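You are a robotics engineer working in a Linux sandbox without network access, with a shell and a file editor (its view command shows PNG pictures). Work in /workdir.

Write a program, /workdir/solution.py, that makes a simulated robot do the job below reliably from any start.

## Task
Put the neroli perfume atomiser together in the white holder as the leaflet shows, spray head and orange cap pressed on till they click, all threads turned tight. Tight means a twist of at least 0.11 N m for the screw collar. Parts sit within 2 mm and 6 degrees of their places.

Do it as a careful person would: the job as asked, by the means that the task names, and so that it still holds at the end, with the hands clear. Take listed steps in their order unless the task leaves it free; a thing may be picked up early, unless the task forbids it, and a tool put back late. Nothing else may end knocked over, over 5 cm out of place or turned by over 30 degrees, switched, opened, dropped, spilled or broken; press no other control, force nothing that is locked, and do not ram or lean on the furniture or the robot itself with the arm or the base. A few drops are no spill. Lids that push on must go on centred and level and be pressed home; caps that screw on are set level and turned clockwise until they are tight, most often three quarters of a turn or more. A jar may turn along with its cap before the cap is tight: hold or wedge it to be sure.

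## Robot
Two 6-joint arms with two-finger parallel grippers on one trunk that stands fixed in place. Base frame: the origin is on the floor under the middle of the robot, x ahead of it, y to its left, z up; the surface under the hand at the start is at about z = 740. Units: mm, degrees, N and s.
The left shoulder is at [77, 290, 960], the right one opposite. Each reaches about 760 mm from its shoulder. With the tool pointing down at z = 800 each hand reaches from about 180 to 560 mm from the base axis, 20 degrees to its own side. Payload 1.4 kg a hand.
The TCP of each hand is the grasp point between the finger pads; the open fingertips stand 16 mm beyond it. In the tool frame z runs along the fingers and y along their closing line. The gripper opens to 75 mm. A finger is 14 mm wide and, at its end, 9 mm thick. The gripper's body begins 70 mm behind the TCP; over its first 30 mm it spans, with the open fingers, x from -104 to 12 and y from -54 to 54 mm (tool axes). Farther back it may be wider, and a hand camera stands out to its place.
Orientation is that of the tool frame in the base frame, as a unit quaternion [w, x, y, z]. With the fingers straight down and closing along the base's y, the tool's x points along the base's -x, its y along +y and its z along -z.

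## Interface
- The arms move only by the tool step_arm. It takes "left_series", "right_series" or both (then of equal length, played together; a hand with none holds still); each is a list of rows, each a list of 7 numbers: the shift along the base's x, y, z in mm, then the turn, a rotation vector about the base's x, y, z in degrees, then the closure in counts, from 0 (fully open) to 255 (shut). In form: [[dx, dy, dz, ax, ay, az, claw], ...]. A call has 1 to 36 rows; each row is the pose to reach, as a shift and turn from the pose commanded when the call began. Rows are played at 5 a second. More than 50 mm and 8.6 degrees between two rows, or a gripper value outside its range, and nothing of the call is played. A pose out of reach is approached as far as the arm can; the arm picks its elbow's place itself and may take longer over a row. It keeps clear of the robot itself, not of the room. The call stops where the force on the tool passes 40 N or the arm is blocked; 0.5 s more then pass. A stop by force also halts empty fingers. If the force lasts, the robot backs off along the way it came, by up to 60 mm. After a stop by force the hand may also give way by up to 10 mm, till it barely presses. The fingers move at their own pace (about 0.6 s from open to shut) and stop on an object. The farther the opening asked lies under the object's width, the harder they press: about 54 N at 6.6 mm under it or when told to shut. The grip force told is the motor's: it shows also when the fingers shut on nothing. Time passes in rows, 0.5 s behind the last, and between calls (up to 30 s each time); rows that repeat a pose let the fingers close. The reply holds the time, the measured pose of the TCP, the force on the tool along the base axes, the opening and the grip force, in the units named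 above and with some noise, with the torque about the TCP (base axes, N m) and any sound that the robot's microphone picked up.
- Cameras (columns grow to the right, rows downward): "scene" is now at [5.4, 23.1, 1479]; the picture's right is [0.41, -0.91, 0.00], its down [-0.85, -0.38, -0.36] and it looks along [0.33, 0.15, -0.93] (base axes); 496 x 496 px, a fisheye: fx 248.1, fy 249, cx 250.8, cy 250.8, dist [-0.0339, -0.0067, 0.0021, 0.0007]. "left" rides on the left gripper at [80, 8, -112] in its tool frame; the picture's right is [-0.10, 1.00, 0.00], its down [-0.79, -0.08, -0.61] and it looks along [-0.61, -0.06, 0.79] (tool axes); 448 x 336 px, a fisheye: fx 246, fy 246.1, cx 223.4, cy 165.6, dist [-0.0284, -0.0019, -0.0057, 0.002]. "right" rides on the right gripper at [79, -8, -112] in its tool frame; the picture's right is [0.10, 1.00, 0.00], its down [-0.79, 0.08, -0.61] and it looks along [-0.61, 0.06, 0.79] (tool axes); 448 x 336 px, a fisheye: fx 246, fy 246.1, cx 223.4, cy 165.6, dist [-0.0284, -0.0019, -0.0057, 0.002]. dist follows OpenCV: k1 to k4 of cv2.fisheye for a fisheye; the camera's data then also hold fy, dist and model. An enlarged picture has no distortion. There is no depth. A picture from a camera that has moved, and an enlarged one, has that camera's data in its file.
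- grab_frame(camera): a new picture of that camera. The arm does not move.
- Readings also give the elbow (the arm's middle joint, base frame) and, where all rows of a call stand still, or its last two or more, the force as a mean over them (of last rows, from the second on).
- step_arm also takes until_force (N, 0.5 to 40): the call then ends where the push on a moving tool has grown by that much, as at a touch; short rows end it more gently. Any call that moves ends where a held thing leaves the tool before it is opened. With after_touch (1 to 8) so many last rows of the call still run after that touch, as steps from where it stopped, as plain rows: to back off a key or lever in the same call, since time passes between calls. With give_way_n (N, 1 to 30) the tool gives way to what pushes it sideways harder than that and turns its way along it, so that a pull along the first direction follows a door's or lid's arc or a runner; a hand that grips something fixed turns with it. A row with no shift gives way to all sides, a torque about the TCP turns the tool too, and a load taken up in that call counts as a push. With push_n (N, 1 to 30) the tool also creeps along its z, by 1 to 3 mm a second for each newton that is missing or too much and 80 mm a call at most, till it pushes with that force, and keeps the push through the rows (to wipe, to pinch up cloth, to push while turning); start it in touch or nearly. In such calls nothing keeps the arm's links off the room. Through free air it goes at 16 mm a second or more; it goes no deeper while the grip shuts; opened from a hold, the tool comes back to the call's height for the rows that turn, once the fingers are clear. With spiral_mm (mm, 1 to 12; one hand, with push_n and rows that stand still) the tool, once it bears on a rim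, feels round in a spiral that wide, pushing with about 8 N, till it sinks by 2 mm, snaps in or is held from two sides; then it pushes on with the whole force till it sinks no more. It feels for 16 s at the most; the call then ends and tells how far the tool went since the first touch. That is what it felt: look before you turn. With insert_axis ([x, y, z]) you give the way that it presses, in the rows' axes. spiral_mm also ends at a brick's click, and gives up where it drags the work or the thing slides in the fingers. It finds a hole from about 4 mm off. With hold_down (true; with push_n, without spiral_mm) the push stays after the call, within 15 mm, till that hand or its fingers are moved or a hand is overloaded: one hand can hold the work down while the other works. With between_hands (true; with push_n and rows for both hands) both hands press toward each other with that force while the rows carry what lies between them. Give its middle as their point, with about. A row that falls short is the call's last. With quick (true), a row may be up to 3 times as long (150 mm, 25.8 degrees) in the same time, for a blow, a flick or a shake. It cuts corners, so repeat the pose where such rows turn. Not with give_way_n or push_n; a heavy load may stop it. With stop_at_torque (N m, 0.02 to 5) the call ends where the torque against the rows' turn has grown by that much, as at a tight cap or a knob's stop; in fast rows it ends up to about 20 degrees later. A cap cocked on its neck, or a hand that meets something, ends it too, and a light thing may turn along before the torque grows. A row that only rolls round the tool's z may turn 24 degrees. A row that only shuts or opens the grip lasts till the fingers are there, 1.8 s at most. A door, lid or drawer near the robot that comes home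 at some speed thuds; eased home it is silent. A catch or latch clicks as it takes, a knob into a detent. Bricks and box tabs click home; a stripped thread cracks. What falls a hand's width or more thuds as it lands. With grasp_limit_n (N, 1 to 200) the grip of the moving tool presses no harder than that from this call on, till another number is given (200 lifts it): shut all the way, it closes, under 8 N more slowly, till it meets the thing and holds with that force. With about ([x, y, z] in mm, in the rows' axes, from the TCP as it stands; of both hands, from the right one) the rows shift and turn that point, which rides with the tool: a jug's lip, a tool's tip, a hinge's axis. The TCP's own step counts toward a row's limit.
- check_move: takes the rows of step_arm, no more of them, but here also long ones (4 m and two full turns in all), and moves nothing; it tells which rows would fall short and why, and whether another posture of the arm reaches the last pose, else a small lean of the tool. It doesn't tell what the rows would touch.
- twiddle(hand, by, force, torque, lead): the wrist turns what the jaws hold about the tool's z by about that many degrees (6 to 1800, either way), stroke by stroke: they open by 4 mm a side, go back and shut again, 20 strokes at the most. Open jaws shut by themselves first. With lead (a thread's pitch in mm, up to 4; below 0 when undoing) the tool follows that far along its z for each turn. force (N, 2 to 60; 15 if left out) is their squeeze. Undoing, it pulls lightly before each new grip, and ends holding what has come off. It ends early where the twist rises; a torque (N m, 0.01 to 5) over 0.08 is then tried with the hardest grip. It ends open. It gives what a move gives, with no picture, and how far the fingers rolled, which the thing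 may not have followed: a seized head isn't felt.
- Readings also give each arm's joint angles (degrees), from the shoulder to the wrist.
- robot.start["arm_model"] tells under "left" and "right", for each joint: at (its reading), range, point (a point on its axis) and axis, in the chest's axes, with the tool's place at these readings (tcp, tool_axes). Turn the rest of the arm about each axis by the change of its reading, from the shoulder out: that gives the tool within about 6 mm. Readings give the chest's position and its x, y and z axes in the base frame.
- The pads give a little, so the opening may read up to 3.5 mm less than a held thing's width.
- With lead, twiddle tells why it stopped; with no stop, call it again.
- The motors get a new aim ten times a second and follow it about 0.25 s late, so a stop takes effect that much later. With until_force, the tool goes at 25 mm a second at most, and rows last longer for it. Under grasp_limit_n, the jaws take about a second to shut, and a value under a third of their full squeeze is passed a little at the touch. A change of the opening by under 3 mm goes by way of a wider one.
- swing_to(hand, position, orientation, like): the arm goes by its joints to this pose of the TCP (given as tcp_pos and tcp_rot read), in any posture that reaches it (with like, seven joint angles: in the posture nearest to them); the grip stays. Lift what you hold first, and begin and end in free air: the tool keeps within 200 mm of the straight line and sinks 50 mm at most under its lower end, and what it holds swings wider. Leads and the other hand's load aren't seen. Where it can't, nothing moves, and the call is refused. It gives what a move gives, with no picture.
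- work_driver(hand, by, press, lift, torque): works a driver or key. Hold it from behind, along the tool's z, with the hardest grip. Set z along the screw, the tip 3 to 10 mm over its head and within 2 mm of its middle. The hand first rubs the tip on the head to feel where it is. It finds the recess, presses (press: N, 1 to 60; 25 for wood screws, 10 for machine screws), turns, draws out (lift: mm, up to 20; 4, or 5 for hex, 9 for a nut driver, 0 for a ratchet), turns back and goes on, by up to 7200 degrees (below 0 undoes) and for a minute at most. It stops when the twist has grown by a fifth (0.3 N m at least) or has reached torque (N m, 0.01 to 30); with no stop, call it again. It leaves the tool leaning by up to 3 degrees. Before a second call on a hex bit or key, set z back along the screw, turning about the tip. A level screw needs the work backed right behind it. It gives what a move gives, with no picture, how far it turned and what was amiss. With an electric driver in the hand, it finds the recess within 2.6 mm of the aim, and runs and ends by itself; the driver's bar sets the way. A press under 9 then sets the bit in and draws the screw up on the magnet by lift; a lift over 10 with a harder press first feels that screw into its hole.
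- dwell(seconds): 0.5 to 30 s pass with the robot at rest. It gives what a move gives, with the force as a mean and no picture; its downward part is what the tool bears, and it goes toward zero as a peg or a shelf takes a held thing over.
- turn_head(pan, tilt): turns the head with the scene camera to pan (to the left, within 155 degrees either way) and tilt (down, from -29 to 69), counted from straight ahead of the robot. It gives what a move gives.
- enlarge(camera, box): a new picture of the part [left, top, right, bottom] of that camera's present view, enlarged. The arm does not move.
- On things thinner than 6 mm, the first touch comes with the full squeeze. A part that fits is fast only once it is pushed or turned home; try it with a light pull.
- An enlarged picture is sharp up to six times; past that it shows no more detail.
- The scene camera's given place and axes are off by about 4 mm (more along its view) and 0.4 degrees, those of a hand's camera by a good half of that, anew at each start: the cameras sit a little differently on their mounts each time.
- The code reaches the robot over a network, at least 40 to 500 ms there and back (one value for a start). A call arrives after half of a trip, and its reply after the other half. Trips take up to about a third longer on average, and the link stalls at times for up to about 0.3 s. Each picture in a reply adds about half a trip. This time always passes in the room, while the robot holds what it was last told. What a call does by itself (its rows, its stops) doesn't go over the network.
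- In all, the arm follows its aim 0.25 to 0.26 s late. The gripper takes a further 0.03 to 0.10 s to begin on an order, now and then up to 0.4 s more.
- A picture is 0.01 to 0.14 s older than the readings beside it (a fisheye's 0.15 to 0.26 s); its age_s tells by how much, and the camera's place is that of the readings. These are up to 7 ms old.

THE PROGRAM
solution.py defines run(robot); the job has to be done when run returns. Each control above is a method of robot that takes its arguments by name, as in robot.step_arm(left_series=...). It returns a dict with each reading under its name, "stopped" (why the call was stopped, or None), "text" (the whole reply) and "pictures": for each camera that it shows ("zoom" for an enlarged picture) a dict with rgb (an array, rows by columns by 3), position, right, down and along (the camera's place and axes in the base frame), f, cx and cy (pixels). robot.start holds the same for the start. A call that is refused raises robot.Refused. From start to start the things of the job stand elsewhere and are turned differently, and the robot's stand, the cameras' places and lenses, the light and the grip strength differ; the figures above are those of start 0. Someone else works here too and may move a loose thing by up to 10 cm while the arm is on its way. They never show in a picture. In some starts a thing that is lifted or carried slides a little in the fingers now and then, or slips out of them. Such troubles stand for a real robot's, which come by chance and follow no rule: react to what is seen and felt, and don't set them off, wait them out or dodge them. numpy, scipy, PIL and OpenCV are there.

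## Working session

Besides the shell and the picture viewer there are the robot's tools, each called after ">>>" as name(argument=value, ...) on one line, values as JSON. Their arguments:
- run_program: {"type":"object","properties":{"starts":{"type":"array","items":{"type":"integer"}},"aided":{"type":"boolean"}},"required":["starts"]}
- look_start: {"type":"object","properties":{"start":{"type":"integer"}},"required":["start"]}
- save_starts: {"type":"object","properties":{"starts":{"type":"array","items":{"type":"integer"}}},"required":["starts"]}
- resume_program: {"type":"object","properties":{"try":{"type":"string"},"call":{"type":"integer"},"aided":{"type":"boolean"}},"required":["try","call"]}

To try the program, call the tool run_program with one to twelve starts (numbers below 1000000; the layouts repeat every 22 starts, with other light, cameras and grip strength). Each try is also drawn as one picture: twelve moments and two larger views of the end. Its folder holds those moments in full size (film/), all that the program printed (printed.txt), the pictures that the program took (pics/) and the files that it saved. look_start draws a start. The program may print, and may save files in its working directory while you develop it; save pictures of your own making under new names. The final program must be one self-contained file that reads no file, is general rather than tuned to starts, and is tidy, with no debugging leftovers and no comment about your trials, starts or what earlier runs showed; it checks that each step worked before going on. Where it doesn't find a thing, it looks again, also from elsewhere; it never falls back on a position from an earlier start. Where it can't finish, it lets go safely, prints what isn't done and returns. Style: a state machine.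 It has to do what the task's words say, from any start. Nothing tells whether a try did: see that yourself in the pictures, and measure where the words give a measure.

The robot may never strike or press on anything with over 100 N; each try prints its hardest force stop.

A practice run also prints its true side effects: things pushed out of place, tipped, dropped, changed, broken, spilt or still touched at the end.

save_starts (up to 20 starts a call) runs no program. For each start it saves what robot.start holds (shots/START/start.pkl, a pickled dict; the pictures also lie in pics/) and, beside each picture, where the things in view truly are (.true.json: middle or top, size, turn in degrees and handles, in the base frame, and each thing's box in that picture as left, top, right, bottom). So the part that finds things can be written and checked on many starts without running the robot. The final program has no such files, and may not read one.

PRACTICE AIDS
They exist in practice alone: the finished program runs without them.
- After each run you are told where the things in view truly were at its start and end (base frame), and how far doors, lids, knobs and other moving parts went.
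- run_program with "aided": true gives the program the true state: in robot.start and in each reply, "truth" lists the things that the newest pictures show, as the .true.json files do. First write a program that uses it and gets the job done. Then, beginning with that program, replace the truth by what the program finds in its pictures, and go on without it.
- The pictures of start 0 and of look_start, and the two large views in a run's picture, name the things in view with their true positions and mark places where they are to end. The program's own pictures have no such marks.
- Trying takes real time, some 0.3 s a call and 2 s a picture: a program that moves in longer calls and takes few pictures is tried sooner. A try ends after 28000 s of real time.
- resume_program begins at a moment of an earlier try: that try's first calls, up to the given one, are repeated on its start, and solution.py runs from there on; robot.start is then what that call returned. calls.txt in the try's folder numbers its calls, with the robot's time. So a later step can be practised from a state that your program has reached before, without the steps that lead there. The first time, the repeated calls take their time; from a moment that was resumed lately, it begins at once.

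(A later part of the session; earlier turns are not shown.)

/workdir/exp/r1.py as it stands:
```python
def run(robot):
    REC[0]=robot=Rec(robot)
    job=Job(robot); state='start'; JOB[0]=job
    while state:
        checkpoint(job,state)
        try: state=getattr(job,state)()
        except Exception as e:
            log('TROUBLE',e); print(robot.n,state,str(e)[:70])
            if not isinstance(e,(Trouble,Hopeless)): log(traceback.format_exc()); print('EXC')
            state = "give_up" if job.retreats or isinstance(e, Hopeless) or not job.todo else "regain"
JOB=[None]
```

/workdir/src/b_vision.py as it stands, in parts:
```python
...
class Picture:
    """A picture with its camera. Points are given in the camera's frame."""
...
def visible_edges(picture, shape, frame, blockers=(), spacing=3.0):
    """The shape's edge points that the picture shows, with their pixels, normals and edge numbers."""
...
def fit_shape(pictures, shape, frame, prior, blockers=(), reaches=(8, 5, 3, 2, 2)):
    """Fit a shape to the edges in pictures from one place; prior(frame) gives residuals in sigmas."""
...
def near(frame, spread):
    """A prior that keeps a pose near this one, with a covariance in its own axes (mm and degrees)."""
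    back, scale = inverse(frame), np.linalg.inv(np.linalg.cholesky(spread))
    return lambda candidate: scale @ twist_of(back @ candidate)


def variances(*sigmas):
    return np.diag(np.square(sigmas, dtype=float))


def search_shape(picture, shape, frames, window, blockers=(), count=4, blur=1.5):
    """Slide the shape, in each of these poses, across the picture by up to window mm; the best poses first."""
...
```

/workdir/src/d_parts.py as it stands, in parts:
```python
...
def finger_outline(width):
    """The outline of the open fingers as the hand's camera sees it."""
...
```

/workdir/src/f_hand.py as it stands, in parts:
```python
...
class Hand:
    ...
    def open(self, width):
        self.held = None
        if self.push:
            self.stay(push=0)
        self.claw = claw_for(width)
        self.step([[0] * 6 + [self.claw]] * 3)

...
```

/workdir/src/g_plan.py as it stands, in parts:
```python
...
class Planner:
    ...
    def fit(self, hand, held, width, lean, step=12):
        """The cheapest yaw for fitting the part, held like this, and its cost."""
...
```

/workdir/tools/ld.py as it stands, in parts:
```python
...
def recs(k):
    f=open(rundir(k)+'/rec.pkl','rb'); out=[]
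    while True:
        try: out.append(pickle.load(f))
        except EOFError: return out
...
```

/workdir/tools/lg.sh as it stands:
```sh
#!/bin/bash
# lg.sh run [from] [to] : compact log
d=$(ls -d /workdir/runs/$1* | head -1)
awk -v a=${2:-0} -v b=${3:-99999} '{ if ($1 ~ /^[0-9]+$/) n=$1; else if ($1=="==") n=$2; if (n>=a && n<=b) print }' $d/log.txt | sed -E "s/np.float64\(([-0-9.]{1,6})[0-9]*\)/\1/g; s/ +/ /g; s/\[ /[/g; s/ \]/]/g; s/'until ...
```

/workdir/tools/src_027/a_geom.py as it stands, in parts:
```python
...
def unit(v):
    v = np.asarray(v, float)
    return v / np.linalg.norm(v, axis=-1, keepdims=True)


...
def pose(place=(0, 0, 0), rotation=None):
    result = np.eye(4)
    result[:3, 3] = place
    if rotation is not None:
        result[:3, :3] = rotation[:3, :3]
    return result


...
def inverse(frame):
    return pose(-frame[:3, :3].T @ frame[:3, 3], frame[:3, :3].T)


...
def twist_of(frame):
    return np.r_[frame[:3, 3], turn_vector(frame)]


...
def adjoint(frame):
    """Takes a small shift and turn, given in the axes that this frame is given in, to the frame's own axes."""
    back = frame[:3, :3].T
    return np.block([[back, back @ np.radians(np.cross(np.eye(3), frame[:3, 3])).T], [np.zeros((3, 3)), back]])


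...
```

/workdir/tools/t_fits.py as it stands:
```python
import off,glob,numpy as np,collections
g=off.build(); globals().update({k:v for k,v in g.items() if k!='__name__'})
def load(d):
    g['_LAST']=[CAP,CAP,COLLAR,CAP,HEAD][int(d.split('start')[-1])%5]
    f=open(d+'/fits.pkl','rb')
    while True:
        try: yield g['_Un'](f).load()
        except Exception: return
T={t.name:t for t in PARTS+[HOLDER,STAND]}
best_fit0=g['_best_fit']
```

```bash
cd /workdir; tools/lg.sh 039_start254 184 266 | cut -c1-220 | head -120; ls runs/039_start254/pics | sed -n 80,140p | grep png | tr '\n' ' '
```

```text
== 184 plan flask t=435 rss=323 cpu=61
plan (2.99, 'left', Grip(yaw=270, lean=29, shallow=False, hold=0), 0.15, 29.0, None) tilt 0.0
 185 l 23x[214.5 -367.1 -131. -0.8 -34.3 -68.4 0.] -> [436.9 46.6 889.7] F[-1.3 0.5 -0.8] T[-0.01, -0.01, 0.0] w74.9 g0.1
 187 fit white holder s=0.74 n=295 d=[1.2 9.6 5.5 1.3 2. -0.3] sig=[19.6 19.6 16. 2.8 2.5 2.7] f=315 dist=235
== 187 approach flask t=449 rss=323 cpu=63
 188 l 9x[-161.9 -124.2 4. 7.3 8.4 -36.2 0.] -> [277.9 -78.5 894.5] F[0.2 0.6 0.7] T[-0.02, -0.01, 0.05] w74.9 g0.1
 189 locate flask at [301.1 -137.4] -> (array([304.5, -139.1, 780.5]), 20, 0) 0.68 ([302.0, -134.0, 780.0], -162.0, 0)
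 189 likeliest of 6 in 2 views (array([304.5, -139. , 780.5]), 20, 0)
 190 fit flask s=0.73 n=322 d=[-0.2 1.1 1.6 -0.2 0.5 -0.5] sig=[8.6 8.9 2.5 0.7 0.8 8.] f=603 dist=276
 191 l 3x[0. 0. 0. 0. 0. 0. 57.8] -> [277.5 -78.9 894.6] F[-0.1 -0.1 -0.3] T[0.01, 0.01, 0.05] w57.9 g0.1
 192 l 3x[21.7 -52.4 -32.9 -0.4 0.4 1.8 57.8] -> [298.5 -131.2 863.1] F[-1.1 2.5 0.] T[-0.03, 0.0, -0.05] w57.9 g0.0
 193 l 1x[-0.2 1.4 -8.3 0.5 0.1 0.3 57.8] -> [298.4 -130.4 854.7] F[1. 0.6 0.3] T[0.0, -0.02, 0.0] w57.9 g0.1
 194 fit flask s=0.68 n=394 d=[0.4 2.4 0.2 -0.1 0.3 -0.3] sig=[3.6 3.9 1.7 0.5 0.5 2.1] f=553 dist=208
 195 l 1x[2.6 3. 5.3 -0.8 -0.1 -0.2 57.8] -> [299.2 -127.8 853.7] F[-0.2 -0.7 -0.1] T[-0.01, -0.01, 0.02] w57.9 g0.1
== 195 grasp flask t=467 rss=323 cpu=65
 196 l 2x[-0.7 0.8 -11.6 0.2 0.3 -0.1 57.8] {uf: 12} -> [298.7 -127.2 846.8] F[-0.9 -0.1 1.3] T[0.03, 0.03, 0.03] w57.9 g0.0
 197 l 2x[-0. 0. -7.3 0.1 0. 0. 57.8] {uf: 12} -> [298.3 -127.4 840.3] F[-0.1 0.3 0.4] T[0.01, -0.03, 0.04] w57.9 g0.0
 198 l 2x[0. -0.1 -6.5 0. -0. 0. 57.8] {uf: 12} -> [299.5 -128.9 836.8] F[-0.6 -0.2 -0.3] T[0.04, 0.01, 0.0] w57.9 g0.2
 199 l 2x[0. -0. -3.5 0. -0. 0. 57.8] {uf: 12} -> [299.5 -128.5 832.] F[0.3 -0.3 0.4] T[0.04, 0.01, 0.02] w57.9 g0.0
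 200 l 2x[0. -0.1 -4.8 0. -0. 0. 57.8] {uf: 12} -> [299.1 -128.6 827.9] F[0.1 0.1 1.6] T[0.02, 0.03, 0.0] w57.9 g0.1
 201 l 2x[0. -0. -4.1 0. -0. 0. 57.8] {uf: 12} -> [299.2 -128.7 823.2] F[0.6 -0.5 -0.3] T[0.02, 0.0, 0.02] w57.9 g0.2
 202 l 2x[0. -0.1 -4.7 0. -0. 0. 57.8] {uf: 12} -> [299.8 -129.3 818.9] F[-0.3 0.5 0.6] T[0.01, -0.02, -0.04] w57.9 g0.0
 203 l 2x[0. -0.1 -4.3 0. -0. 0. 57.8] {uf: 12} -> [299.8 -128.7 815.7] F[-0.4 -0.4 -0.1] T[0.03, -0.03, 0.0] w57.9 g0.1
 204 l 2x[-0.1 -0.1 -3.2 0. -0. -0. 57.8] {uf: 12} -> [300. -129.3 811.9] F[0.1 -1. 0.] T[-0.02, 0.02, 0.02] w57.9 g0.0
 205 l 2x[0. -0. -3.8 0. -0. 0. 57.8] {uf: 12} -> [300.1 -129.5 807.7] F[-0.8 -0.2 0.3] T[0.04, 0.02, -0.04] w57.9 g0.1
 206 l 2x[0. -0. -4.2 0. -0. 0. 57.8] {uf: 12} -> [300. -129.1 803.4] F[0.1 0.9 0.] T[0.0, -0.01, 0.05] w57.9 g0.1
 207 l 2x[0. -0. -3.2 0. -0. 0. 57.8] {uf: 12} -> [300.3 -129.2 801.5] F[0.4 -0.7 1.3] T[0.06, 0.01, 0.0] w57.9 g0.0
 208 l 1x[-0.2 -0.1 -0. 0. -0. -0. 57.8] {uf: 12} -> [300.1 -129.3 801.2] F[-1.1 0.2 -0.3] T[0.04, 0.03, -0.02] w57.9 g0.0
 209 l 1x[-0.1 -0.1 -0. 0. -0. -0. 57.8] {uf: 12} -> [298. -130.4 801.] F[-1.7 2. -0.5] T[-0.03, 0.04, -0.02] w57.9 g0.0
at grasp [-2.2 -1.7 -1.7 -0.1 -0.1 -0.]
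 210 l 3x[0. 0. 0. 0. 0. 0. 255.] {'grasp_limit_n': 35} -> [299.2 -130.4 800.1] F[0. -0.5 -0.2] T[-0.04, 0.02, 0.01] w43.9 g31.0
 211 l 2x[1.5 -4. 18.8 -1.1 -0.5 -0.1 255.] -> [296.5 -126. 803.2] F[1.1 -0.1 -1.8] T[-0.01, -0.02, 0.01] w43.9 g30.7
 212 l 3x[1.9 -2.8 8. -0.8 -0.5 -0.1 255.] -> [297.2 -129.5 812.4] F[1.2 -3.2 -1.3] T[-0.02, 0.03, -0.02] w43.9 g30.9
 213 fit flask s=0.58 n=466 d=[2.4 1.6 1.1 -0.1 0.4 -0.8] sig=[1.3 4.4 2.9 4. 1.2 1.2] f=545 dist=165
== 213 carry flask t=491 rss=323 cpu=67
 214 l 4x[-0.2 3.2 40.9 0.2 0.3 0.1 255.] -> [296.9 -126.8 852.] F[-1.6 2.1 -2.8] T[-0.04, 0.02, 0.0] w43.9 g30.9
 215 l 18x[170.8 158.4 -7.1 2.1 2.6 72.1 255.] -> [468.6 27. 852.2] F[-0.8 1.1 -2.4] T[0.01, 0.02, -0.01] w43.9 g30.7
 216 l 2x[-1.4 -1.1 -18.4 0.2 -0.2 0.1 255.] -> [468.3 26.6 837.] F[-0.1 0.3 -0.5] T[0.02, 0.02, 0.01] w43.9 g30.7
 217 fit white holder s=0.88 n=479 d=[-1.4 2.5 -0.6 -0.1 0.3 0.] sig=[2.2 2.1 1.8 0.6 0.6 0.5] f=531 dist=173
 218 fit flask s=0.79 n=462 d=[0.1 0.4 0.2 -0.1 0.3 -0.2] sig=[1.3 4.4 2.9 4. 1.2 1.2] f=536 dist=163
== 218 insert flask t=508 rss=323 cpu=68
 219 l 2x[-2. -1.6 -9.4 0.2 -0.3 0.3 255.] -> [466.8 26.2 827.6] F[0.7 0.4 -0.1] T[-0.01, 0.05, -0.01] w43.9 g30.3
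 220 fit white holder s=0.81 n=495 d=[-1.4 1. -0.3 0. 0. -0.] sig=[0.6 0.6 0.6 0.3 0.4 0.3] f=535 dist=165
 221 fit flask s=0.75 n=461 d=[0.3 -0. -0. -0. -0.2 0.3] sig=[1.3 4.4 2.9 4. 1.2 1.2] f=534 dist=163
hover [2.4 -2.3 4.3 -0.1 -0.2 0.7]
 222 l 1x[-1.5 -2.4 -2. -0.2 0.1 -0.8 255.] -> [465.4 23.9 825.] F[0. -1.1 -0.9] T[-0.01, 0.02, -0.01] w43.9 g30.7
 223 l 1x[1.2 0.9 -3.7 -0.1 0.1 -0.1 255.] {uf: 12} -> [466.1 25.1 821.] F[-0.6 0.6 -1.1] T[0.04, 0.0, 0.04] w43.9 g31.5
 224 l 1x[-1.1 -1. -4.5 0. 0. 0.1 255.] {uf: 12} -> [465.6 23.9 817.2] F[-0.2 0. -0.6] T[0.02, 0.03, 0.01] w43.9 g31.2
 225 l 1x[0.2 0.2 -3.8 -0. 0. 0. 255.] {uf: 12} -> [464.9 23.9 812.4] F[-1.6 1.6 -0.5] T[-0.01, 0.02, -0.03] w43.9 g31.0
 226 l 1x[0.7 0.6 -4.7 -0. -0. 0.1 255.] {uf: 12} -> [465.5 24.3 808.8] F[-1.3 0.8 -1.1] T[0.0, 0.03, 0.02] w43.9 g30.7
 227 l 1x[0. -0.1 -3.6 -0. 0. -0. 255.] {uf: 12} -> [465.8 24.7 805.2] F[0.8 -0.9 -1.7] T[0.01, 0.03, 0.01] w43.9 g30.8
 228 l 1x[0.4 -0.9 -2. -0.1 -0.1 -0.1 255.] {uf: 12} -> [466.2 24.3 803.6] F[-1.4 1.4 0.4] T[0.01, 0.02, 0.0] w43.9 g31.1
 229 l 2x[-2.9 2.6 -3.4 0.7 0.9 -0.1 255.] -> [466.2 24.3 803.5] F[-1.5 0.5 1.1] T[-0.03, 0.05, 0.01] w43.9 g30.7
== 229 judge flask t=525 rss=323 cpu=69
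 230 fit white holder s=0.88 n=492 d=[1.3 0.1 -0.2 -0. 0.1 -0.] sig=[0.8 0.8 0.8 0.3 0.3 0.3] f=483 dist=150
 231 fit flask s=0.74 n=380 d=[0.2 -0.8 -0. -0.5 -0.2 0.3] sig=[1.3 4.4 2.9 4. 1.2 1.2] f=534 dist=163
inserted 1.61 [-0.2 -1.6 -19.7 -0.4 -0.4 0.2] pump [136.6 -86.6]
== 231 release flask t=529 rss=323 cpu=69
 232 l 2x[3.8 -1.8 4. -0.5 -0.8 -0. 255.] -> [466.6 24.5 803.7] F[-2.2 1.8 0.6] T[-0.05, 0.06, 0.0] w43.9 g30.9
 233 l 3x[0. 0. 0. 0. 0. 0. 58.1] -> [466.8 24. 803.9] F[-0.5 -0.5 -0.3] T[-0.01, 0.03, 0.0] w57.8 g0.1
 234 l 2x[1.5 -1.4 17.2 -0.3 -0.5 0.1 58.1] -> [469.4 21.2 816.2] F[-0.8 1.3 -0.6] T[-0.02, 0.01, -0.05] w57.8 g0.0
 235 l 5x[-1. 2.8 25.8 0.3 0.3 0.2 58.1] -> [469.9 23.7 843.] F[-0.1 0.2 -0.9] T[-0.01, -0.04, -0.02] w57.8 g0.2
 236 l 4x[-1.6 -0.6 23. 0.1 0.1 -0.1 58.1] -> [468.4 23.5 866.4] F[0.8 0. -0.2] T[-0.01, -0.01, -0.01] w57.8 g0.1
== 236 verify flask t=537 rss=323 cpu=69
 237 fit white holder s=0.78 n=354 d=[-1.4 0.4 0.3 0.1 0.2 -0.1] sig=[1.2 1.2 1.1 0.3 0.3 0.3] f=619 dist=192
 238 fit flask s=0.82 n=376 d=[-0.3 -0.2 -0.1 0.4 -0.1 0.2] sig=[0.5 0.6 3. 0.7 0.7 0.7] f=634 dist=208
placed flask -19.79
== 238 survey pump t=542 rss=323 cpu=70
 239 l 1x[1.2 0. 27.5 -0.3 -0.4 0. 58.1] -> [470. 22.7 894.6] F[-1. 1.2 -0.3] T[-0.04, -0.02, -0.01] w57.8 g0.1
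 240 l 24x[-247.9 397.5 123. -6.8 19.5 34.8 58.1] -> [224. 421.4 1021.6] F[1.2 0.2 0.6] T[-0.01, 0.02, 0.04] w57.8 g0.1
 241 l 1x[-5. 1.1 2.2 -0.7 0.4 0.6 58.1] -> [217.1 421.2 1022.8] F[0.7 -0.9 -1.] T[-0.01, 0.05, 0.02] w57.8 g0.0
 243 locate pump stand at [555.1 159.3] -> (array([555.1, 159.4, 781.]), 88, 0) 0.91 ([556.0, 160.0, 781.0], -93.0, 0)
 244 locate pump at [556. 159.9] -> (array([556. , 159.9, 825.7]), 88, 0) 0.92 ([556.0, 160.0, 797.0], -93.0, 0)
 245 locate collar at [454.3 -186.4] -> (array([454.3, -186.4, 746.5]), 0, 0) 0.84 ([454.0, -183.0, 748.0], 135.0, 0)
 246 locate spray head at [539.8 37.] -> (array([539.7, 37. , 747.]), 0, 0) 0.93 ([540.0, 39.0, 747.0], -53.0, 0)
 247 locate orange cap at [546.8 89.3] -> (array([546.8, 89.3, 761.3]), 0, 0) 0.93 ([547.0, 91.0, 761.0], -71.0, 0)
== 251 plan pump t=570 rss=323 cpu=73
plan (3.11, 'left', Grip(yaw=252, lean=29, shallow=False, hold=0), 324, 29.0, None) tilt 0.0
 252 l 3x[0. 0. 0. 0. 0. 0. 0.] -> [217.4 421.4 1023.] F[0.5 -0.3 0.3] T[0.02, 0.01, -0.02] w74.9 g0.0
== 252 approach pump t=574 rss=323 cpu=74
 253 l 20x[306.4 -246.8 -105.4 3.4 -22.6 -56.9 0.] -> [523.1 176.1 919.5] F[-3.2 0.9 -0.6] T[0.01, 0.01, -0.01] w74.9 g0.3
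 254 l 1x[-2. 0.1 -26.7 0. 0.8 0.2 0.] -> [522.6 176.1 895.] F[0.5 -0.3 -0.1] T[0.0, 0.03, 0.01] w74.9 g0.1
 255 fit pump s=0.82 n=161 d=[0.5 -1. -0.5 0. 0.2 -0.] sig=[8.2 8.3 1.9 0.4 0.5 8.] f=620 dist=199
 256 l 3x[0. 0. 0. 0. 0. 0. 166.6] -> [522.7 175.4 893.5] F[0.2 0.1 -0.2] T[0.01, 0.01, -0.01] w25.8 g0.1
 257 l 2x[26. -8.1 -18.2 -0.1 -0.1 0.2 166.6] -> [547. 168.2 874.2] F[-0.4 0.7 0.6] T[0.05, -0.01, -0.02] w25.8 g0.1
 258 fit pump s=0.77 n=246 d=[-0.2 0.3 -0.5 0. 0.1 -0.] sig=[2.8 2.8 1.3 0.4 0.3 2.] f=782 dist=166
== 258 grasp pump t=585 rss=323 cpu=75
 259 l 2x[-1.7 -0.1 -8.8 0.1 0.3 0.1 166.6] {uf: 12} -> [547.6 167.2 868.9] F[-0.5 1.6 1.] T[-0.01, 0.01, 0.01] w25.8 g0.1
 260 l 2x[0. 0.1 -5.4 0.1 -0. -0.2 166.6] {uf: 12} -> [547.4 167.3 863.4] F[0. -1.3 1.] T[-0.01, 0.02, -0.04] w25.8 g0.0
 261 l 2x[-0. -0. -5.5 0. -0. -0. 166.6] {uf: 12} -> [547.8 167.5 859.1] F[0.1 -0.3 0.5] T[-0.02, 0.0, 0.03] w25.8 g0.0
 262 l 2x[-0. -0. -4.3 0. -0. -0. 166.6] {uf: 12} -> [548.1 166.9 854.4] F[-0.1 0.2 0.5] T[-0.01, 0.01, 0.0] w25.8 g0.3
 263 l 2x[-0. -0. -3.5 0. -0. -0. 166.6] {uf: 12} -> [547.3 166.7 850.2] F[-1. 0.4 0.2] T[0.01, 0.03, 0.01] w25.8 g0.1
at grasp [-0.7 -0.7 -0.3 0.2 -0.2 -0.1]
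 264 l 3x[0. 0. 0. 0. 0. 0. 255.] {'grasp_limit_n': 30} -> [547. 166.1 850.] F[-1.6 1.3 0.2] T[0.0, -0.01, 0.02] w2.4 g31.6
TROUBLE the fingers didn't close on the pump
== 264 regain pump t=593 rss=323 cpu=75
 265 l 3x[0. 0. 0. 0. 0. 0. 199.2] -> [547.2 166.7 850.3] F[-0.4 0.3 0.9] T[-0.03, -0.01, 0.02] w16.4 g0.1
 266 l 2x[2.2 -1.1 18.2 -0.5 -0.7 0. 199.2] -> [545.8 165.7 858.4] F[-2.7 -0.4 -1.9] T[-0.03, -0.03, -0.01] w16.4 g0.0
129_zoom.png 138_zoom.png 140_zoom.png 141_zoom.png 146_zoom.png 147_zoom.png 148_zoom.png 149_zoom.png 150_zoom.png 151_zoom.png 152_zoom.png 153_zoom.png 154_zoom.png 155_zoom.png 156_zoom.png 160_zoom.png 161_zoom.png 165_zoom.png 182_zoom.png 186_zoom.png 205_zoom.png 206_zoom.png 207_zoom.png 208_zoom.png 209_zoom.png 210_zoom.png 212_zoom.png 213_zoom.png 214_zoom.png 215_zoom.png 217_zoom.png 
```

```bash
cd /workdir; grep -n 'enlarge' runs/039_start254/calls.txt | sed -n 1,400p | awk 'NR>40 && NR<75' | cut -c1-160; cat tools/off.py; cat tools/sheet.py
```

```text
122:122 169.7 s enlarge
123:123 170.7 s enlarge
124:124 171.1 s enlarge
125:125 171.6 s enlarge
126:126 172.1 s enlarge
127:127 172.5 s enlarge
128:128 172.9 s enlarge
129:129 173.2 s enlarge
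130:130 173.6 s enlarge
131:131 174.2 s enlarge
132:132 178.3 s enlarge
134:134 203.4 s enlarge
135:135 206.1 s enlarge
139:139 211.9 s enlarge
154:154 229.0 s enlarge
158:158 238.2 s enlarge
175:175 263.8 s enlarge
176:176 264.7 s enlarge
177:177 266.3 s enlarge
178:178 266.8 s enlarge
179:179 267.2 s enlarge
180:180 267.8 s enlarge
181:181 268.3 s enlarge
182:182 268.6 s enlarge
183:183 268.9 s enlarge
184:184 269.3 s enlarge
186:186 277.3 s enlarge
187:187 277.7 s enlarge
189:189 280.8 s enlarge
190:190 283.2 s enlarge
194:194 287.7 s enlarge
213:213 309.3 s enlarge
217:217 318.4 s enlarge
218:218 319.1 s enlarge
# offline: load a dev build + checkpoint
import numpy as np, os, sys
def build(run='exp/r1.py'):
    import glob
    src=''.join(open(f).read()+'\n\n' for f in sorted(glob.glob('/workdir/src/[a-h]_*.py'))+['/workdir/exp/dev.py','/workdir/'+run])
    g={'__name__':'sol'}; os.makedirs('/tmp/off',exist_ok=True); os.chdir('/tmp/off'); exec(compile(src,'sol','exec'),g)
    class R: n=0; truth={}; tag=None
    g['REC'][0]=R(); return g
import sys
from PIL import Image, ImageDraw
# usage: sheet.py out cols size files...
out,cols,size=sys.argv[1],int(sys.argv[2]),int(sys.argv[3]); fs=sys.argv[4:]
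ims=[Image.open(f).convert('RGB') for f in fs]
ims=[i.resize((size,int(size*i.height/i.width)),Image.LANCZOS) for i in ims]
h=max(i.height for i in ims); rows=(len(ims)+cols-1)//cols
S=Image.new('RGB',(cols*size,rows*h))
for k,i in enumerate(ims):
    S.paste(i,(k%cols*size,k//cols*h)); ImageDraw.Draw(S).text((k%cols*size+3,k//cols*h+2),'/'.join(fs[k].split('/')[-3::2])[:-4],fill=(255,255,0))
S.save(out)
```

```bash
cd /workdir; grep -c . runs/039_start254/calls.txt; ls runs/039_start254/pics | grep png | wc -l; grep -c enlarge runs/039_start254/calls.txt; cat > tools/t_cal.py <<'E'
from t_fits import *
import sys,json,pickle
from PIL import Image
d='/workdir/runs/'+sys.argv[1]
f=open(d+'/rec.pkl','rb'); recs=[]
while True:
    try: recs.append(pickle.load(f))
    except Exception: break
zs=[r for r in recs if r['name']=='enlarge']
files=sorted(glob.glob(d+'/pics/*_zoom.png'))
print(len(zs),len(files))
for r,fn in zip(zs,files):
    if r['kw']['camera']!='scene' and r['n']<300: print(r['n'],r['kw'],fn.split('/')[-1])
E
tools/py tools/t_cal.py 039_start254
```

```text
672
255
252
252 252
28 {'camera': 'right', 'box': [102, 65, 341, 304]} 033_zoom.png
29 {'camera': 'right', 'box': [102, 0, 355, 252]} 034_zoom.png
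31 {'camera': 'right', 'box': [161, 5, 285, 129]} 036_zoom.png
35 {'camera': 'right', 'box': [157, 0, 302, 144]} 041_zoom.png
51 {'camera': 'right', 'box': [132, 51, 316, 235]} 060_zoom.png
56 {'camera': 'right', 'box': [132, 52, 317, 237]} 067_zoom.png
85 {'camera': 'right', 'box': [148, 2, 297, 151]} 102_zoom.png
86 {'camera': 'right', 'box': [151, 7, 295, 151]} 103_zoom.png
91 {'camera': 'right', 'box': [157, 1, 299, 143]} 109_zoom.png
108 {'camera': 'right', 'box': [134, 51, 311, 228]} 129_zoom.png
116 {'camera': 'right', 'box': [165, 0, 292, 126]} 138_zoom.png
117 {'camera': 'right', 'box': [165, 0, 279, 114]} 140_zoom.png
118 {'camera': 'right', 'box': [158, 0, 285, 126]} 141_zoom.png
134 {'camera': 'right', 'box': [164, 10, 280, 126]} 160_zoom.png
135 {'camera': 'right', 'box': [173, 14, 274, 115]} 161_zoom.png
139 {'camera': 'right', 'box': [160, 1, 305, 146]} 165_zoom.png
154 {'camera': 'right', 'box': [157, 70, 298, 211]} 182_zoom.png
158 {'camera': 'right', 'box': [159, 70, 297, 207]} 186_zoom.png
186 {'camera': 'left', 'box': [105, 63, 344, 302]} 217_zoom.png
187 {'camera': 'left', 'box': [88, 0, 339, 250]} 218_zoom.png
189 {'camera': 'left', 'box': [144, 4, 291, 152]} 220_zoom.png
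190 {'camera': 'left', 'box': [148, 9, 294, 155]} 221_zoom.png
194 {'camera': 'left', 'box': [137, 0, 289, 152]} 226_zoom.png
213 {'camera': 'left', 'box': [128, 48, 303, 224]} 246_zoom.png
217 {'camera': 'left', 'box': [133, 0, 293, 159]} 251_zoom.png
218 {'camera': 'left', 'box': [133, 48, 311, 225]} 252_zoom.png
220 {'camera': 'left', 'box': [132, 0, 290, 157]} 254_zoom.png
221 {'camera': 'left', 'box': [134, 47, 312, 225]} 255_zoom.png
230 {'camera': 'left', 'box': [125, 0, 301, 176]} 264_zoom.png
231 {'camera': 'left', 'box': [134, 47, 312, 225]} 265_zoom.png
237 {'camera': 'left', 'box': [147, 0, 281, 134]} 272_zoom.png
238 {'camera': 'left', 'box': [152, 0, 284, 131]} 273_zoom.png
255 {'camera': 'left', 'box': [147, 7, 286, 146]} 291_zoom.png
258 {'camera': 'left', 'box': [158, 19, 271, 132]} 294_zoom.png
283 {'camera': 'left', 'box': [151, 2, 284, 135]} 321_zoom.png
286 {'camera': 'left', 'box': [158, 17, 268, 127]} 324_zoom.png
```

```bash
cd /workdir; cat > tools/t_cal.py <<'E'
from t_fits import *
import sys,json,pickle
from PIL import Image
def recs_of(d):
    f=open(d+'/rec.pkl','rb'); recs=[]
    while True:
        try: recs.append(pickle.load(f))
        except Exception: return recs
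def cal_pics(d):
    recs=recs_of(d); zs=[r for r in recs if r['name']=='enlarge']; files=sorted(glob.glob(d+'/pics/*_zoom.png'))
    if len(zs)!=len(files): return
    st=recs[0]['r']
    for side in ('left','right'):
        k=next((k for k,r in enumerate(zs) if r['kw']['camera']==side),None)
        if k is None: continue
        w,x,y,z=st[side+'_tcp_rot']; reading=pose(st[side+'_tcp_pos'],Rotation.from_quat([x,y,z,w]).as_matrix())
        lens=Picture({**st['pictures'][side],'rgb':np.zeros((336,448,3))})
        width=[r['r'][side+'_width'] for r in recs if r['n']<zs[k]['n'] and side+'_width' in r['r']][-1]
        yield side,inverse(reading)@lens.pose,width,Picture({**zs[k]['r']['pictures']['zoom'],'rgb':np.array(Image.open(files[k]).convert('RGB'))}),files[k]
def draw(P,shape,frames,out,sc=3):
    im=(255*(P.rgb/255.)**0.5).astype(np.uint8); im=cv2.resize(im,None,fx=sc,fy=sc,interpolation=cv2.INTER_CUBIC)
    for frame,c in zip(frames,[(0,255,0),(255,0,0),(0,200,255),(255,255,0)]):
        for u,v in visible_edges(P,shape,frame,(),spacing=5)[1]: cv2.circle(im,(int(((u+.5)*sc-.5)*16),int(((v+.5)*sc-.5)*16)),18,c,-1,cv2.LINE_AA,4)
    cv2.imwrite(out,im[:,:,::-1])
if __name__=='__main__':
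  for side,gm,width,P,fn in cal_pics('/workdir/runs/'+sys.argv[1]):
    outline,given=finger_outline(width),inverse(gm)
    spread = adjoint(given) @ variances(2.5, 2.5, 2.5, 0.3, 0.3, 0.3) @ adjoint(given).T
    print(side,width,fn)
    res=[]
    for depth in range(-12,13,2):
        frames=[given @ pose(depth * unit(gm[:3, 3]))]
        fits=[fit_shape([P], outline, frame, near(given, spread), reaches=(5, 3, 2, 2)) for frame in search_shape(P, outline, frames, 8, count=2)]
        best=max(fits,key=lambda f:f.support); res.append(best)
        print(depth,round(best.support,2),best.count,twist_of(inverse(gm)@inverse(best.frame)))
    best=max(res,key=lambda f:f.support)
    draw(P,outline,[best.frame],f'/tmp/cal_{side}.png')
E
tools/py tools/t_cal.py 039_start254
```

```text
left 74.9 /workdir/runs/039_start254/pics/217_zoom.png
-12 0.55 198 [-2.7  1.7 -2.5 -0.1 -0.1 -0. ]
-10 0.56 196 [ 3.9  1.1 -2.4 -0.1  0.1  0. ]
-8 0.56 196 [-2.7  1.7 -2.4 -0.1 -0.1 -0. ]
-6 0.58 198 [ 3.5  1.  -0.7 -0.1  0.1  0.1]
-4 0.59 200 [ 3.3  0.9 -0.1 -0.1  0.1  0.1]
-2 0.6 200 [-2.   1.5 -0.  -0.1 -0.1 -0.1]
0 0.6 202 [ 3.1  0.9  0.5 -0.1  0.1  0.1]
2 0.61 204 [ 2.8  0.8  2.  -0.1  0.1  0.1]
4 0.62 206 [ 2.7  0.8  2.3 -0.1  0.1  0.1]
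6 0.5 212 [ 1.   5.6  8.7 -0.1  0.  -0. ]
8 0.55 216 [ 0.5  0.6  8.5 -0.1  0.  -0. ]
10 0.56 216 [ 0.5  0.5  8.6 -0.1  0.  -0. ]
12 0.57 216 [ 0.6  0.5  8.8 -0.1  0.  -0. ]
right 75.0 /workdir/runs/039_start254/pics/033_zoom.png
-12 0.57 192 [-1.5  1.8 -4.5 -0.   0.   0.1]
-10 0.57 194 [ 1.7  1.7 -3.7 -0.1  0.1 -0.1]
-8 0.58 194 [ 1.6  1.7 -3.6 -0.1  0.1 -0. ]
-6 0.57 194 [-1.1  1.6 -2.9 -0.   0.   0.1]
-4 0.97 202 [0.2 1.3 1.8 0.  0.  0.1]
-2 0.97 202 [0.2 1.3 1.8 0.  0.  0.1]
0 0.96 202 [0.2 1.3 1.8 0.  0.  0.1]
2 0.96 202 [0.2 1.3 1.8 0.  0.  0.1]
4 0.97 202 [0.2 1.3 1.8 0.  0.  0.1]
6 0.97 202 [0.2 1.3 1.8 0.  0.  0.1]
8 0.97 202 [0.2 1.3 1.8 0.  0.  0.1]
10 0.97 202 [0.2 1.3 1.8 0.  0.  0.1]
12 0.96 202 [0.2 1.3 1.8 0.  0.  0. ]
```

```bash
cd /workdir; cat > /tmp/c2.py <<'E'
from t_cal import *
for side,gm,width,P,fn in cal_pics('/workdir/runs/039_start254'):
    if side!='left': continue
    outline,given=finger_outline(width),inverse(gm)
    spread = adjoint(given) @ variances(2.5, 2.5, 2.5, 0.3, 0.3, 0.3) @ adjoint(given).T
    res=[]
    for depth in range(-24,25,3):
        frames=[given @ pose(depth * unit(gm[:3, 3]))]
        fits=[fit_shape([P], outline, frame, near(given, spread), reaches=(5, 3, 2, 2)) for frame in search_shape(P, outline, frames, 8, count=4)]
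        best=max(fits,key=lambda f:f.support); res.append(best)
        print(depth,round(best.support,2),best.count,twist_of(inverse(gm)@inverse(best.frame)))
    best=max(res,key=lambda f:f.support)
    draw(P,outline,[best.frame,res[8].frame],f'/tmp/cal_{side}.png')
E
tools/py /tmp/c2.py
```

```text
-24 0.52 196 [-2.8  1.7 -2.7 -0.1 -0.1  0. ]
-21 0.39 192 [-4.2 -5.4 -5.6  0.2 -0.2  0.1]
-18 0.52 194 [ 4.4  1.1 -3.6 -0.1  0.1 -0.1]
-15 0.52 196 [ 4.1  1.1 -2.8 -0.1  0.1 -0. ]
-12 0.55 198 [-2.7  1.7 -2.5 -0.1 -0.1 -0. ]
-9 0.57 198 [ 3.8  1.1 -1.9 -0.1  0.1  0. ]
-6 0.58 198 [ 3.5  1.  -0.7 -0.1  0.1  0.1]
-3 0.59 200 [-2.   1.5 -0.2 -0.1 -0.1 -0.1]
0 0.6 202 [ 3.1  0.9  0.5 -0.1  0.1  0.1]
3 0.62 204 [ 2.7  0.7  2.2 -0.1  0.1  0.1]
6 0.5 212 [ 1.   5.6  8.7 -0.1  0.  -0. ]
9 0.55 216 [ 0.5  0.6  8.5 -0.1  0.  -0. ]
12 0.57 216 [ 0.6  0.5  8.8 -0.1  0.  -0. ]
15 0.57 216 [ 0.6  0.5  8.7 -0.1  0.  -0. ]
18 0.5 220 [ 0.6 -1.8 11.2  0.1  0.  -0. ]
21 0.58 204 [-1.6  1.3  1.5 -0.1 -0.1 -0.1]
24 0.56 216 [ 0.5  0.5  8.6 -0.1  0.  -0.1]
```

View /tmp/cal_left.png

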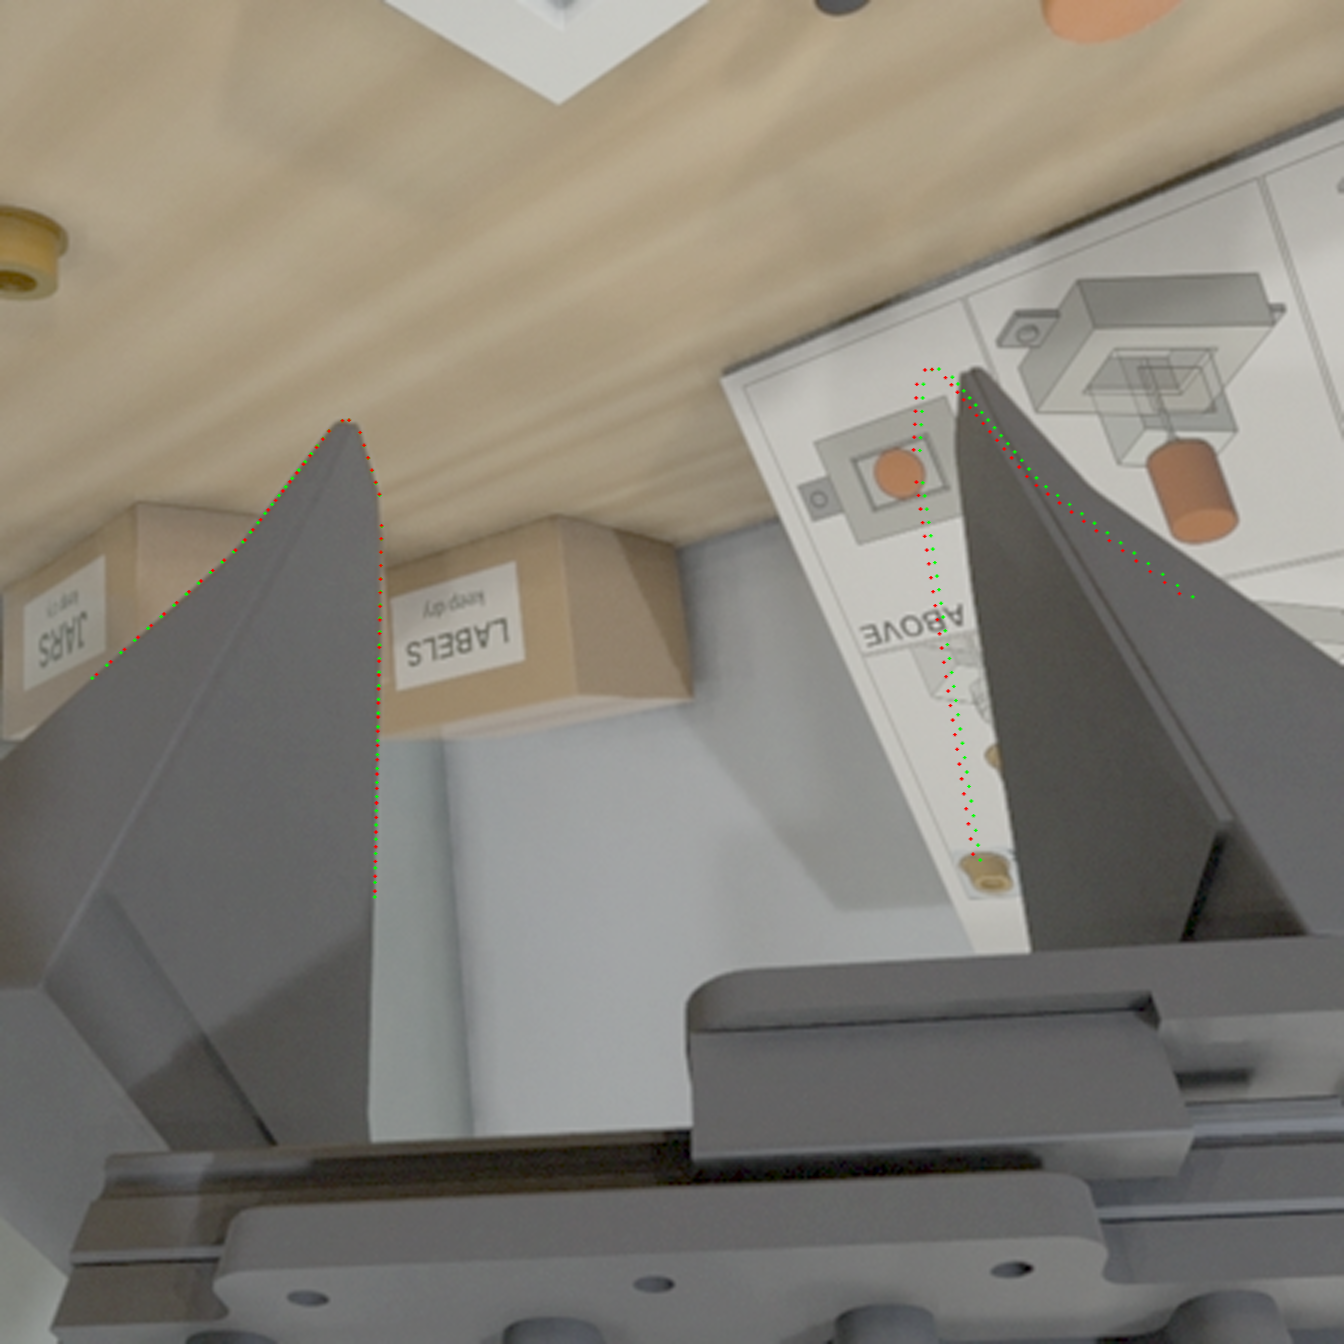

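```bash
cd /workdir; cat > /tmp/c2.py <<'E'
from t_cal import *
for side,gm,width,P,fn in cal_pics('/workdir/runs/039_start254'):
    if side!='left': continue
    outline,given=finger_outline(width),inverse(gm)
    out=[]
    for sg,sr in ((2.5,.3),(4,.3),(4,1),(8,3)):
      spread = adjoint(given) @ variances(sg,sg,sg,sr,sr,sr) @ adjoint(given).T
      res=[]
      for depth in range(0,19,3):
        frames=[given @ pose(depth * unit(gm[:3, 3]))]
        fits=[fit_shape([P], outline, frame, near(given, spread), reaches=(8,5, 3, 2, 2)) for frame in search_shape(P, outline, frames, 8, count=4)]
        best=max(fits,key=lambda f:f.support); res.append(best)
        print(sg,sr,depth,round(best.support,2),best.count,twist_of(inverse(gm)@inverse(best.frame)))
      out.append(res[4].frame)
    draw(P,outline,[out[0],out[3]],f'/tmp/cal_{side}.png')
E
tools/py /tmp/c2.py
```

```text
2.5 0.3 0 0.59 202 [ 2.9  0.8  1.4 -0.1  0.1  0.1]
2.5 0.3 3 0.61 204 [ 2.7  0.7  2.1 -0.1  0.1  0.1]
2.5 0.3 6 0.57 216 [ 0.6  0.5  8.8 -0.1  0.  -0. ]
2.5 0.3 9 0.56 216 [ 0.5  0.5  8.6 -0.1  0.  -0.1]
2.5 0.3 12 0.57 216 [ 0.6  0.5  8.8 -0.1  0.  -0. ]
2.5 0.3 15 0.57 216 [ 0.6  0.5  8.8 -0.1  0.  -0. ]
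2.5 0.3 18 0.57 216 [ 0.6  0.4  8.9 -0.   0.  -0. ]
4 0.3 0 0.6 202 [ 3.1  0.8  1.5 -0.1  0.1  0.1]
4 0.3 3 0.99 218 [ 0.6 -0.  10.8  0.1  0.1  0. ]
4 0.3 6 0.99 218 [ 0.6 -0.  10.8  0.1  0.1  0. ]
4 0.3 9 0.99 218 [ 0.6 -0.  10.8  0.1  0.1  0. ]
4 0.3 12 0.99 218 [ 0.6 -0.  10.8  0.1  0.1  0. ]
4 0.3 15 0.99 218 [ 0.6 -0.  10.8  0.1  0.1  0. ]
4 0.3 18 0.99 218 [ 0.6 -0.  10.8  0.1  0.1  0. ]
4 1 0 0.6 202 [ 2.5  0.8  0.4 -0.2  0.4  0.1]
4 1 3 0.99 218 [-0.   0.3 10.8  0.3  0.3 -0.1]
4 1 6 0.99 218 [-0.1  0.3 10.8  0.3  0.3 -0.1]
4 1 9 0.99 218 [-0.1  0.3 10.8  0.3  0.3 -0.1]
4 1 12 0.99 218 [-0.   0.3 10.8  0.3  0.3 -0.1]
4 1 15 0.99 218 [-0.   0.3 10.8  0.3  0.3 -0.1]
4 1 18 0.99 218 [-0.   0.3 10.8  0.3  0.3 -0.1]
8 3 0 0.6 200 [-3.6  1.  -0.5 -0.4  0.5 -0.3]
8 3 3 0.99 218 [-0.5  0.4 10.9  0.4  0.4 -0.1]
8 3 6 0.99 218 [-0.5  0.4 10.9  0.3  0.5 -0.1]
8 3 9 0.99 218 [-0.5  0.4 10.9  0.3  0.5 -0.1]
8 3 12 0.99 218 [-0.4  0.4 10.9  0.3  0.4 -0.1]
8 3 15 0.99 218 [-0.5  0.4 10.8  0.3  0.5 -0.1]
8 3 18 0.99 218 [-0.5  0.4 10.9  0.3  0.5 -0.1]
```

View /tmp/cal_left.png

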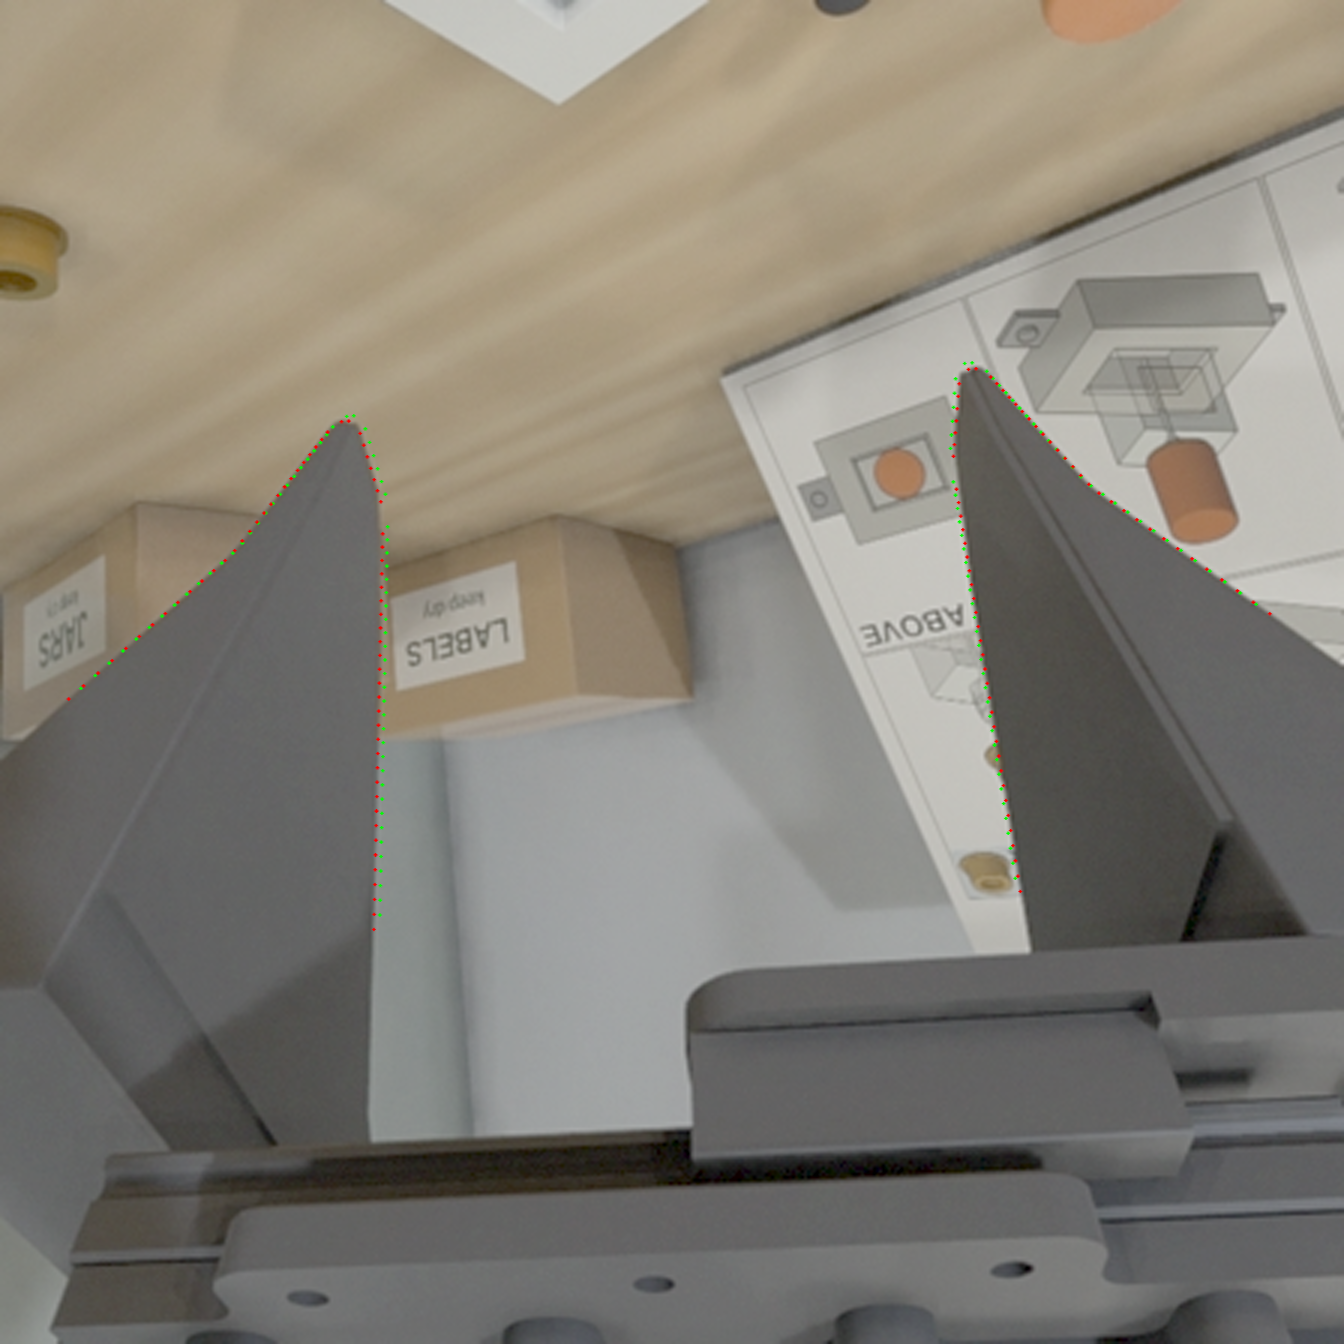

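```bash
cd /workdir; cat > /tmp/c3.py <<'E'
from t_cal import *
from multiprocessing import Pool
def old(P,outline,gm):
    given=inverse(gm)
    frames = [given @ pose(depth * unit(gm[:3, 3])) for depth in (-6, -3, 0, 3, 6)]
    spread = adjoint(given) @ variances(2.5, 2.5, 2.5, 0.3, 0.3, 0.3) @ adjoint(given).T
    fits = [fit_shape([P], outline, frame, near(given, spread), reaches=(5, 3, 2, 2)) for frame in search_shape(P, outline, frames, 8, count=2)]
    return max(fits, key=lambda fit: fit.support)
def new(P,outline,gm):
    given=inverse(gm)
    frames = [given @ pose(depth * unit(gm[:3, 3])) for depth in range(-16,17,2)]
    spread = adjoint(gm) @ variances(3,3,8, 0.3, 0.3, 0.3) @ adjoint(gm).T
    fits = [fit_shape([P], outline, frame, near(given, spread), reaches=(8,5, 3, 2, 2)) for frame in search_shape(P, outline, frames, 10, count=4)]
    return max(fits, key=lambda fit: fit.support)
def one(d):
    out=[]
    try:
        for side,gm,width,P,fn in cal_pics(d):
            if width<70: continue
            o=finger_outline(width); a,b=old(P,o,gm),new(P,o,gm)
            out.append((d.split('/')[-1],side[0],a.support,b.support,twist_of(inverse(gm)@inverse(a.frame)),twist_of(inverse(gm)@inverse(b.frame)),fn))
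    except Exception as e: print(d,e)
    return out
ds=[d for d in sorted(glob.glob('/workdir/runs/0[23]*')) if os.path.exists(d+'/rec.pkl')] if (os:=__import__('os')) else 0
with Pool(6) as p: R=[r for o in p.map(one,ds) for r in o]
pickle.dump(R,open('/tmp/cal.pk','wb'))
print(len(R))
for r in R:
    if min(r[2],r[3])<0.85 or np.abs(r[4]-r[5])[:3].max()>0.7: print(r[0],r[1],round(r[2],2),round(r[3],2),r[4],r[5],r[6].split('/')[-1])
A=np.array([r[5] for r in R]); print(A.mean(0),A.std(0),np.abs(A).max(0))
E
grep -n 'def adjoint' -A8 src/a_geom.py; nproc; time tools/py /tmp/c3.py 2>&1 | tail -50
```

```text
85:def adjoint(frame):
86-    """Takes a small shift and turn, given in the axes that this frame is given in, to the frame's own axes."""
87-    back = frame[:3, :3].T
88-    return np.block([[back, back @ np.radians(np.cross(np.eye(3), frame[:3, 3])).T], [np.zeros((3, 3)), back]])
89-
90-
91-def raised(frame, height):
92-    return pose(Z * height) @ frame
93-
2
226
025_start105 l 0.23 0.33 [-4.7  4.4  0.1 -0.1 -0.2 -0. ] [-9.1  8.4 14.6  0.3  0.   0.1] 145_zoom.png
025_start106 r 0.18 0.22 [-7.6 -2.7 -2.6  0.1 -0.3  0. ] [ -8.6 -12.    1.3  -0.2   0.1   0. ] 1046_zoom.png
025_start107 r 0.83 0.93 [ 1.5 -1.7 -7.7  0.1  0.1  0. ] [ 1.7 -1.8 -8.6 -0.1  0.1  0.1] 030_zoom.png
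025_start113 l 0.21 0.29 [-5.  -2.7 -0.   0.1 -0.2 -0. ] [  6.  -12.   -9.1  -0.3  -0.   -0. ] 917_zoom.png
026_start128 r 0.24 0.25 [-0.1  7.3  4.8 -0.3  0.   0. ] [-0.5  9.6  3.7  0.2  0.   0.1] 1048_zoom.png
027_start119 l 0.12 0.14 [ 6.2 -4.1 -4.3  0.1  0.2 -0. ] [ 12.3   1.1 -13.6  -0.2  -0.1  -0.1] 865_zoom.png
033_start123 l 0.19 0.19 [ 3.1 -0.2 -1.1  0.   0.1 -0. ] [-1.6  8.7 12.5  0.3 -0.  -0. ] 1060_zoom.png
033_start188 l 0.09 0.09 [-5.3  3.3  0.5 -0.1 -0.2  0.1] [-11.3   6.2  17.4   0.3   0.    0. ] 1073_zoom.png
038_start254 l 0.59 0.98 [ 3.   0.9  1.1 -0.1  0.1  0.1] [ 0.7  0.1 10.8  0.2 -0.  -0. ] 172_zoom.png
039_start254 l 0.6 0.99 [ 3.1  0.9  0.5 -0.1  0.1  0.1] [ 0.7  0.1 10.8  0.2 -0.  -0. ] 217_zoom.png
[ 0.1 -0.2  0.1  0.  -0.   0. ] [2.  2.2 3.7 0.1 0.  0.1] [12.3 12.  17.4  0.3  0.1  0.2]
real	0m36.294s
user	1m10.595s
sys	0m0.785s
```

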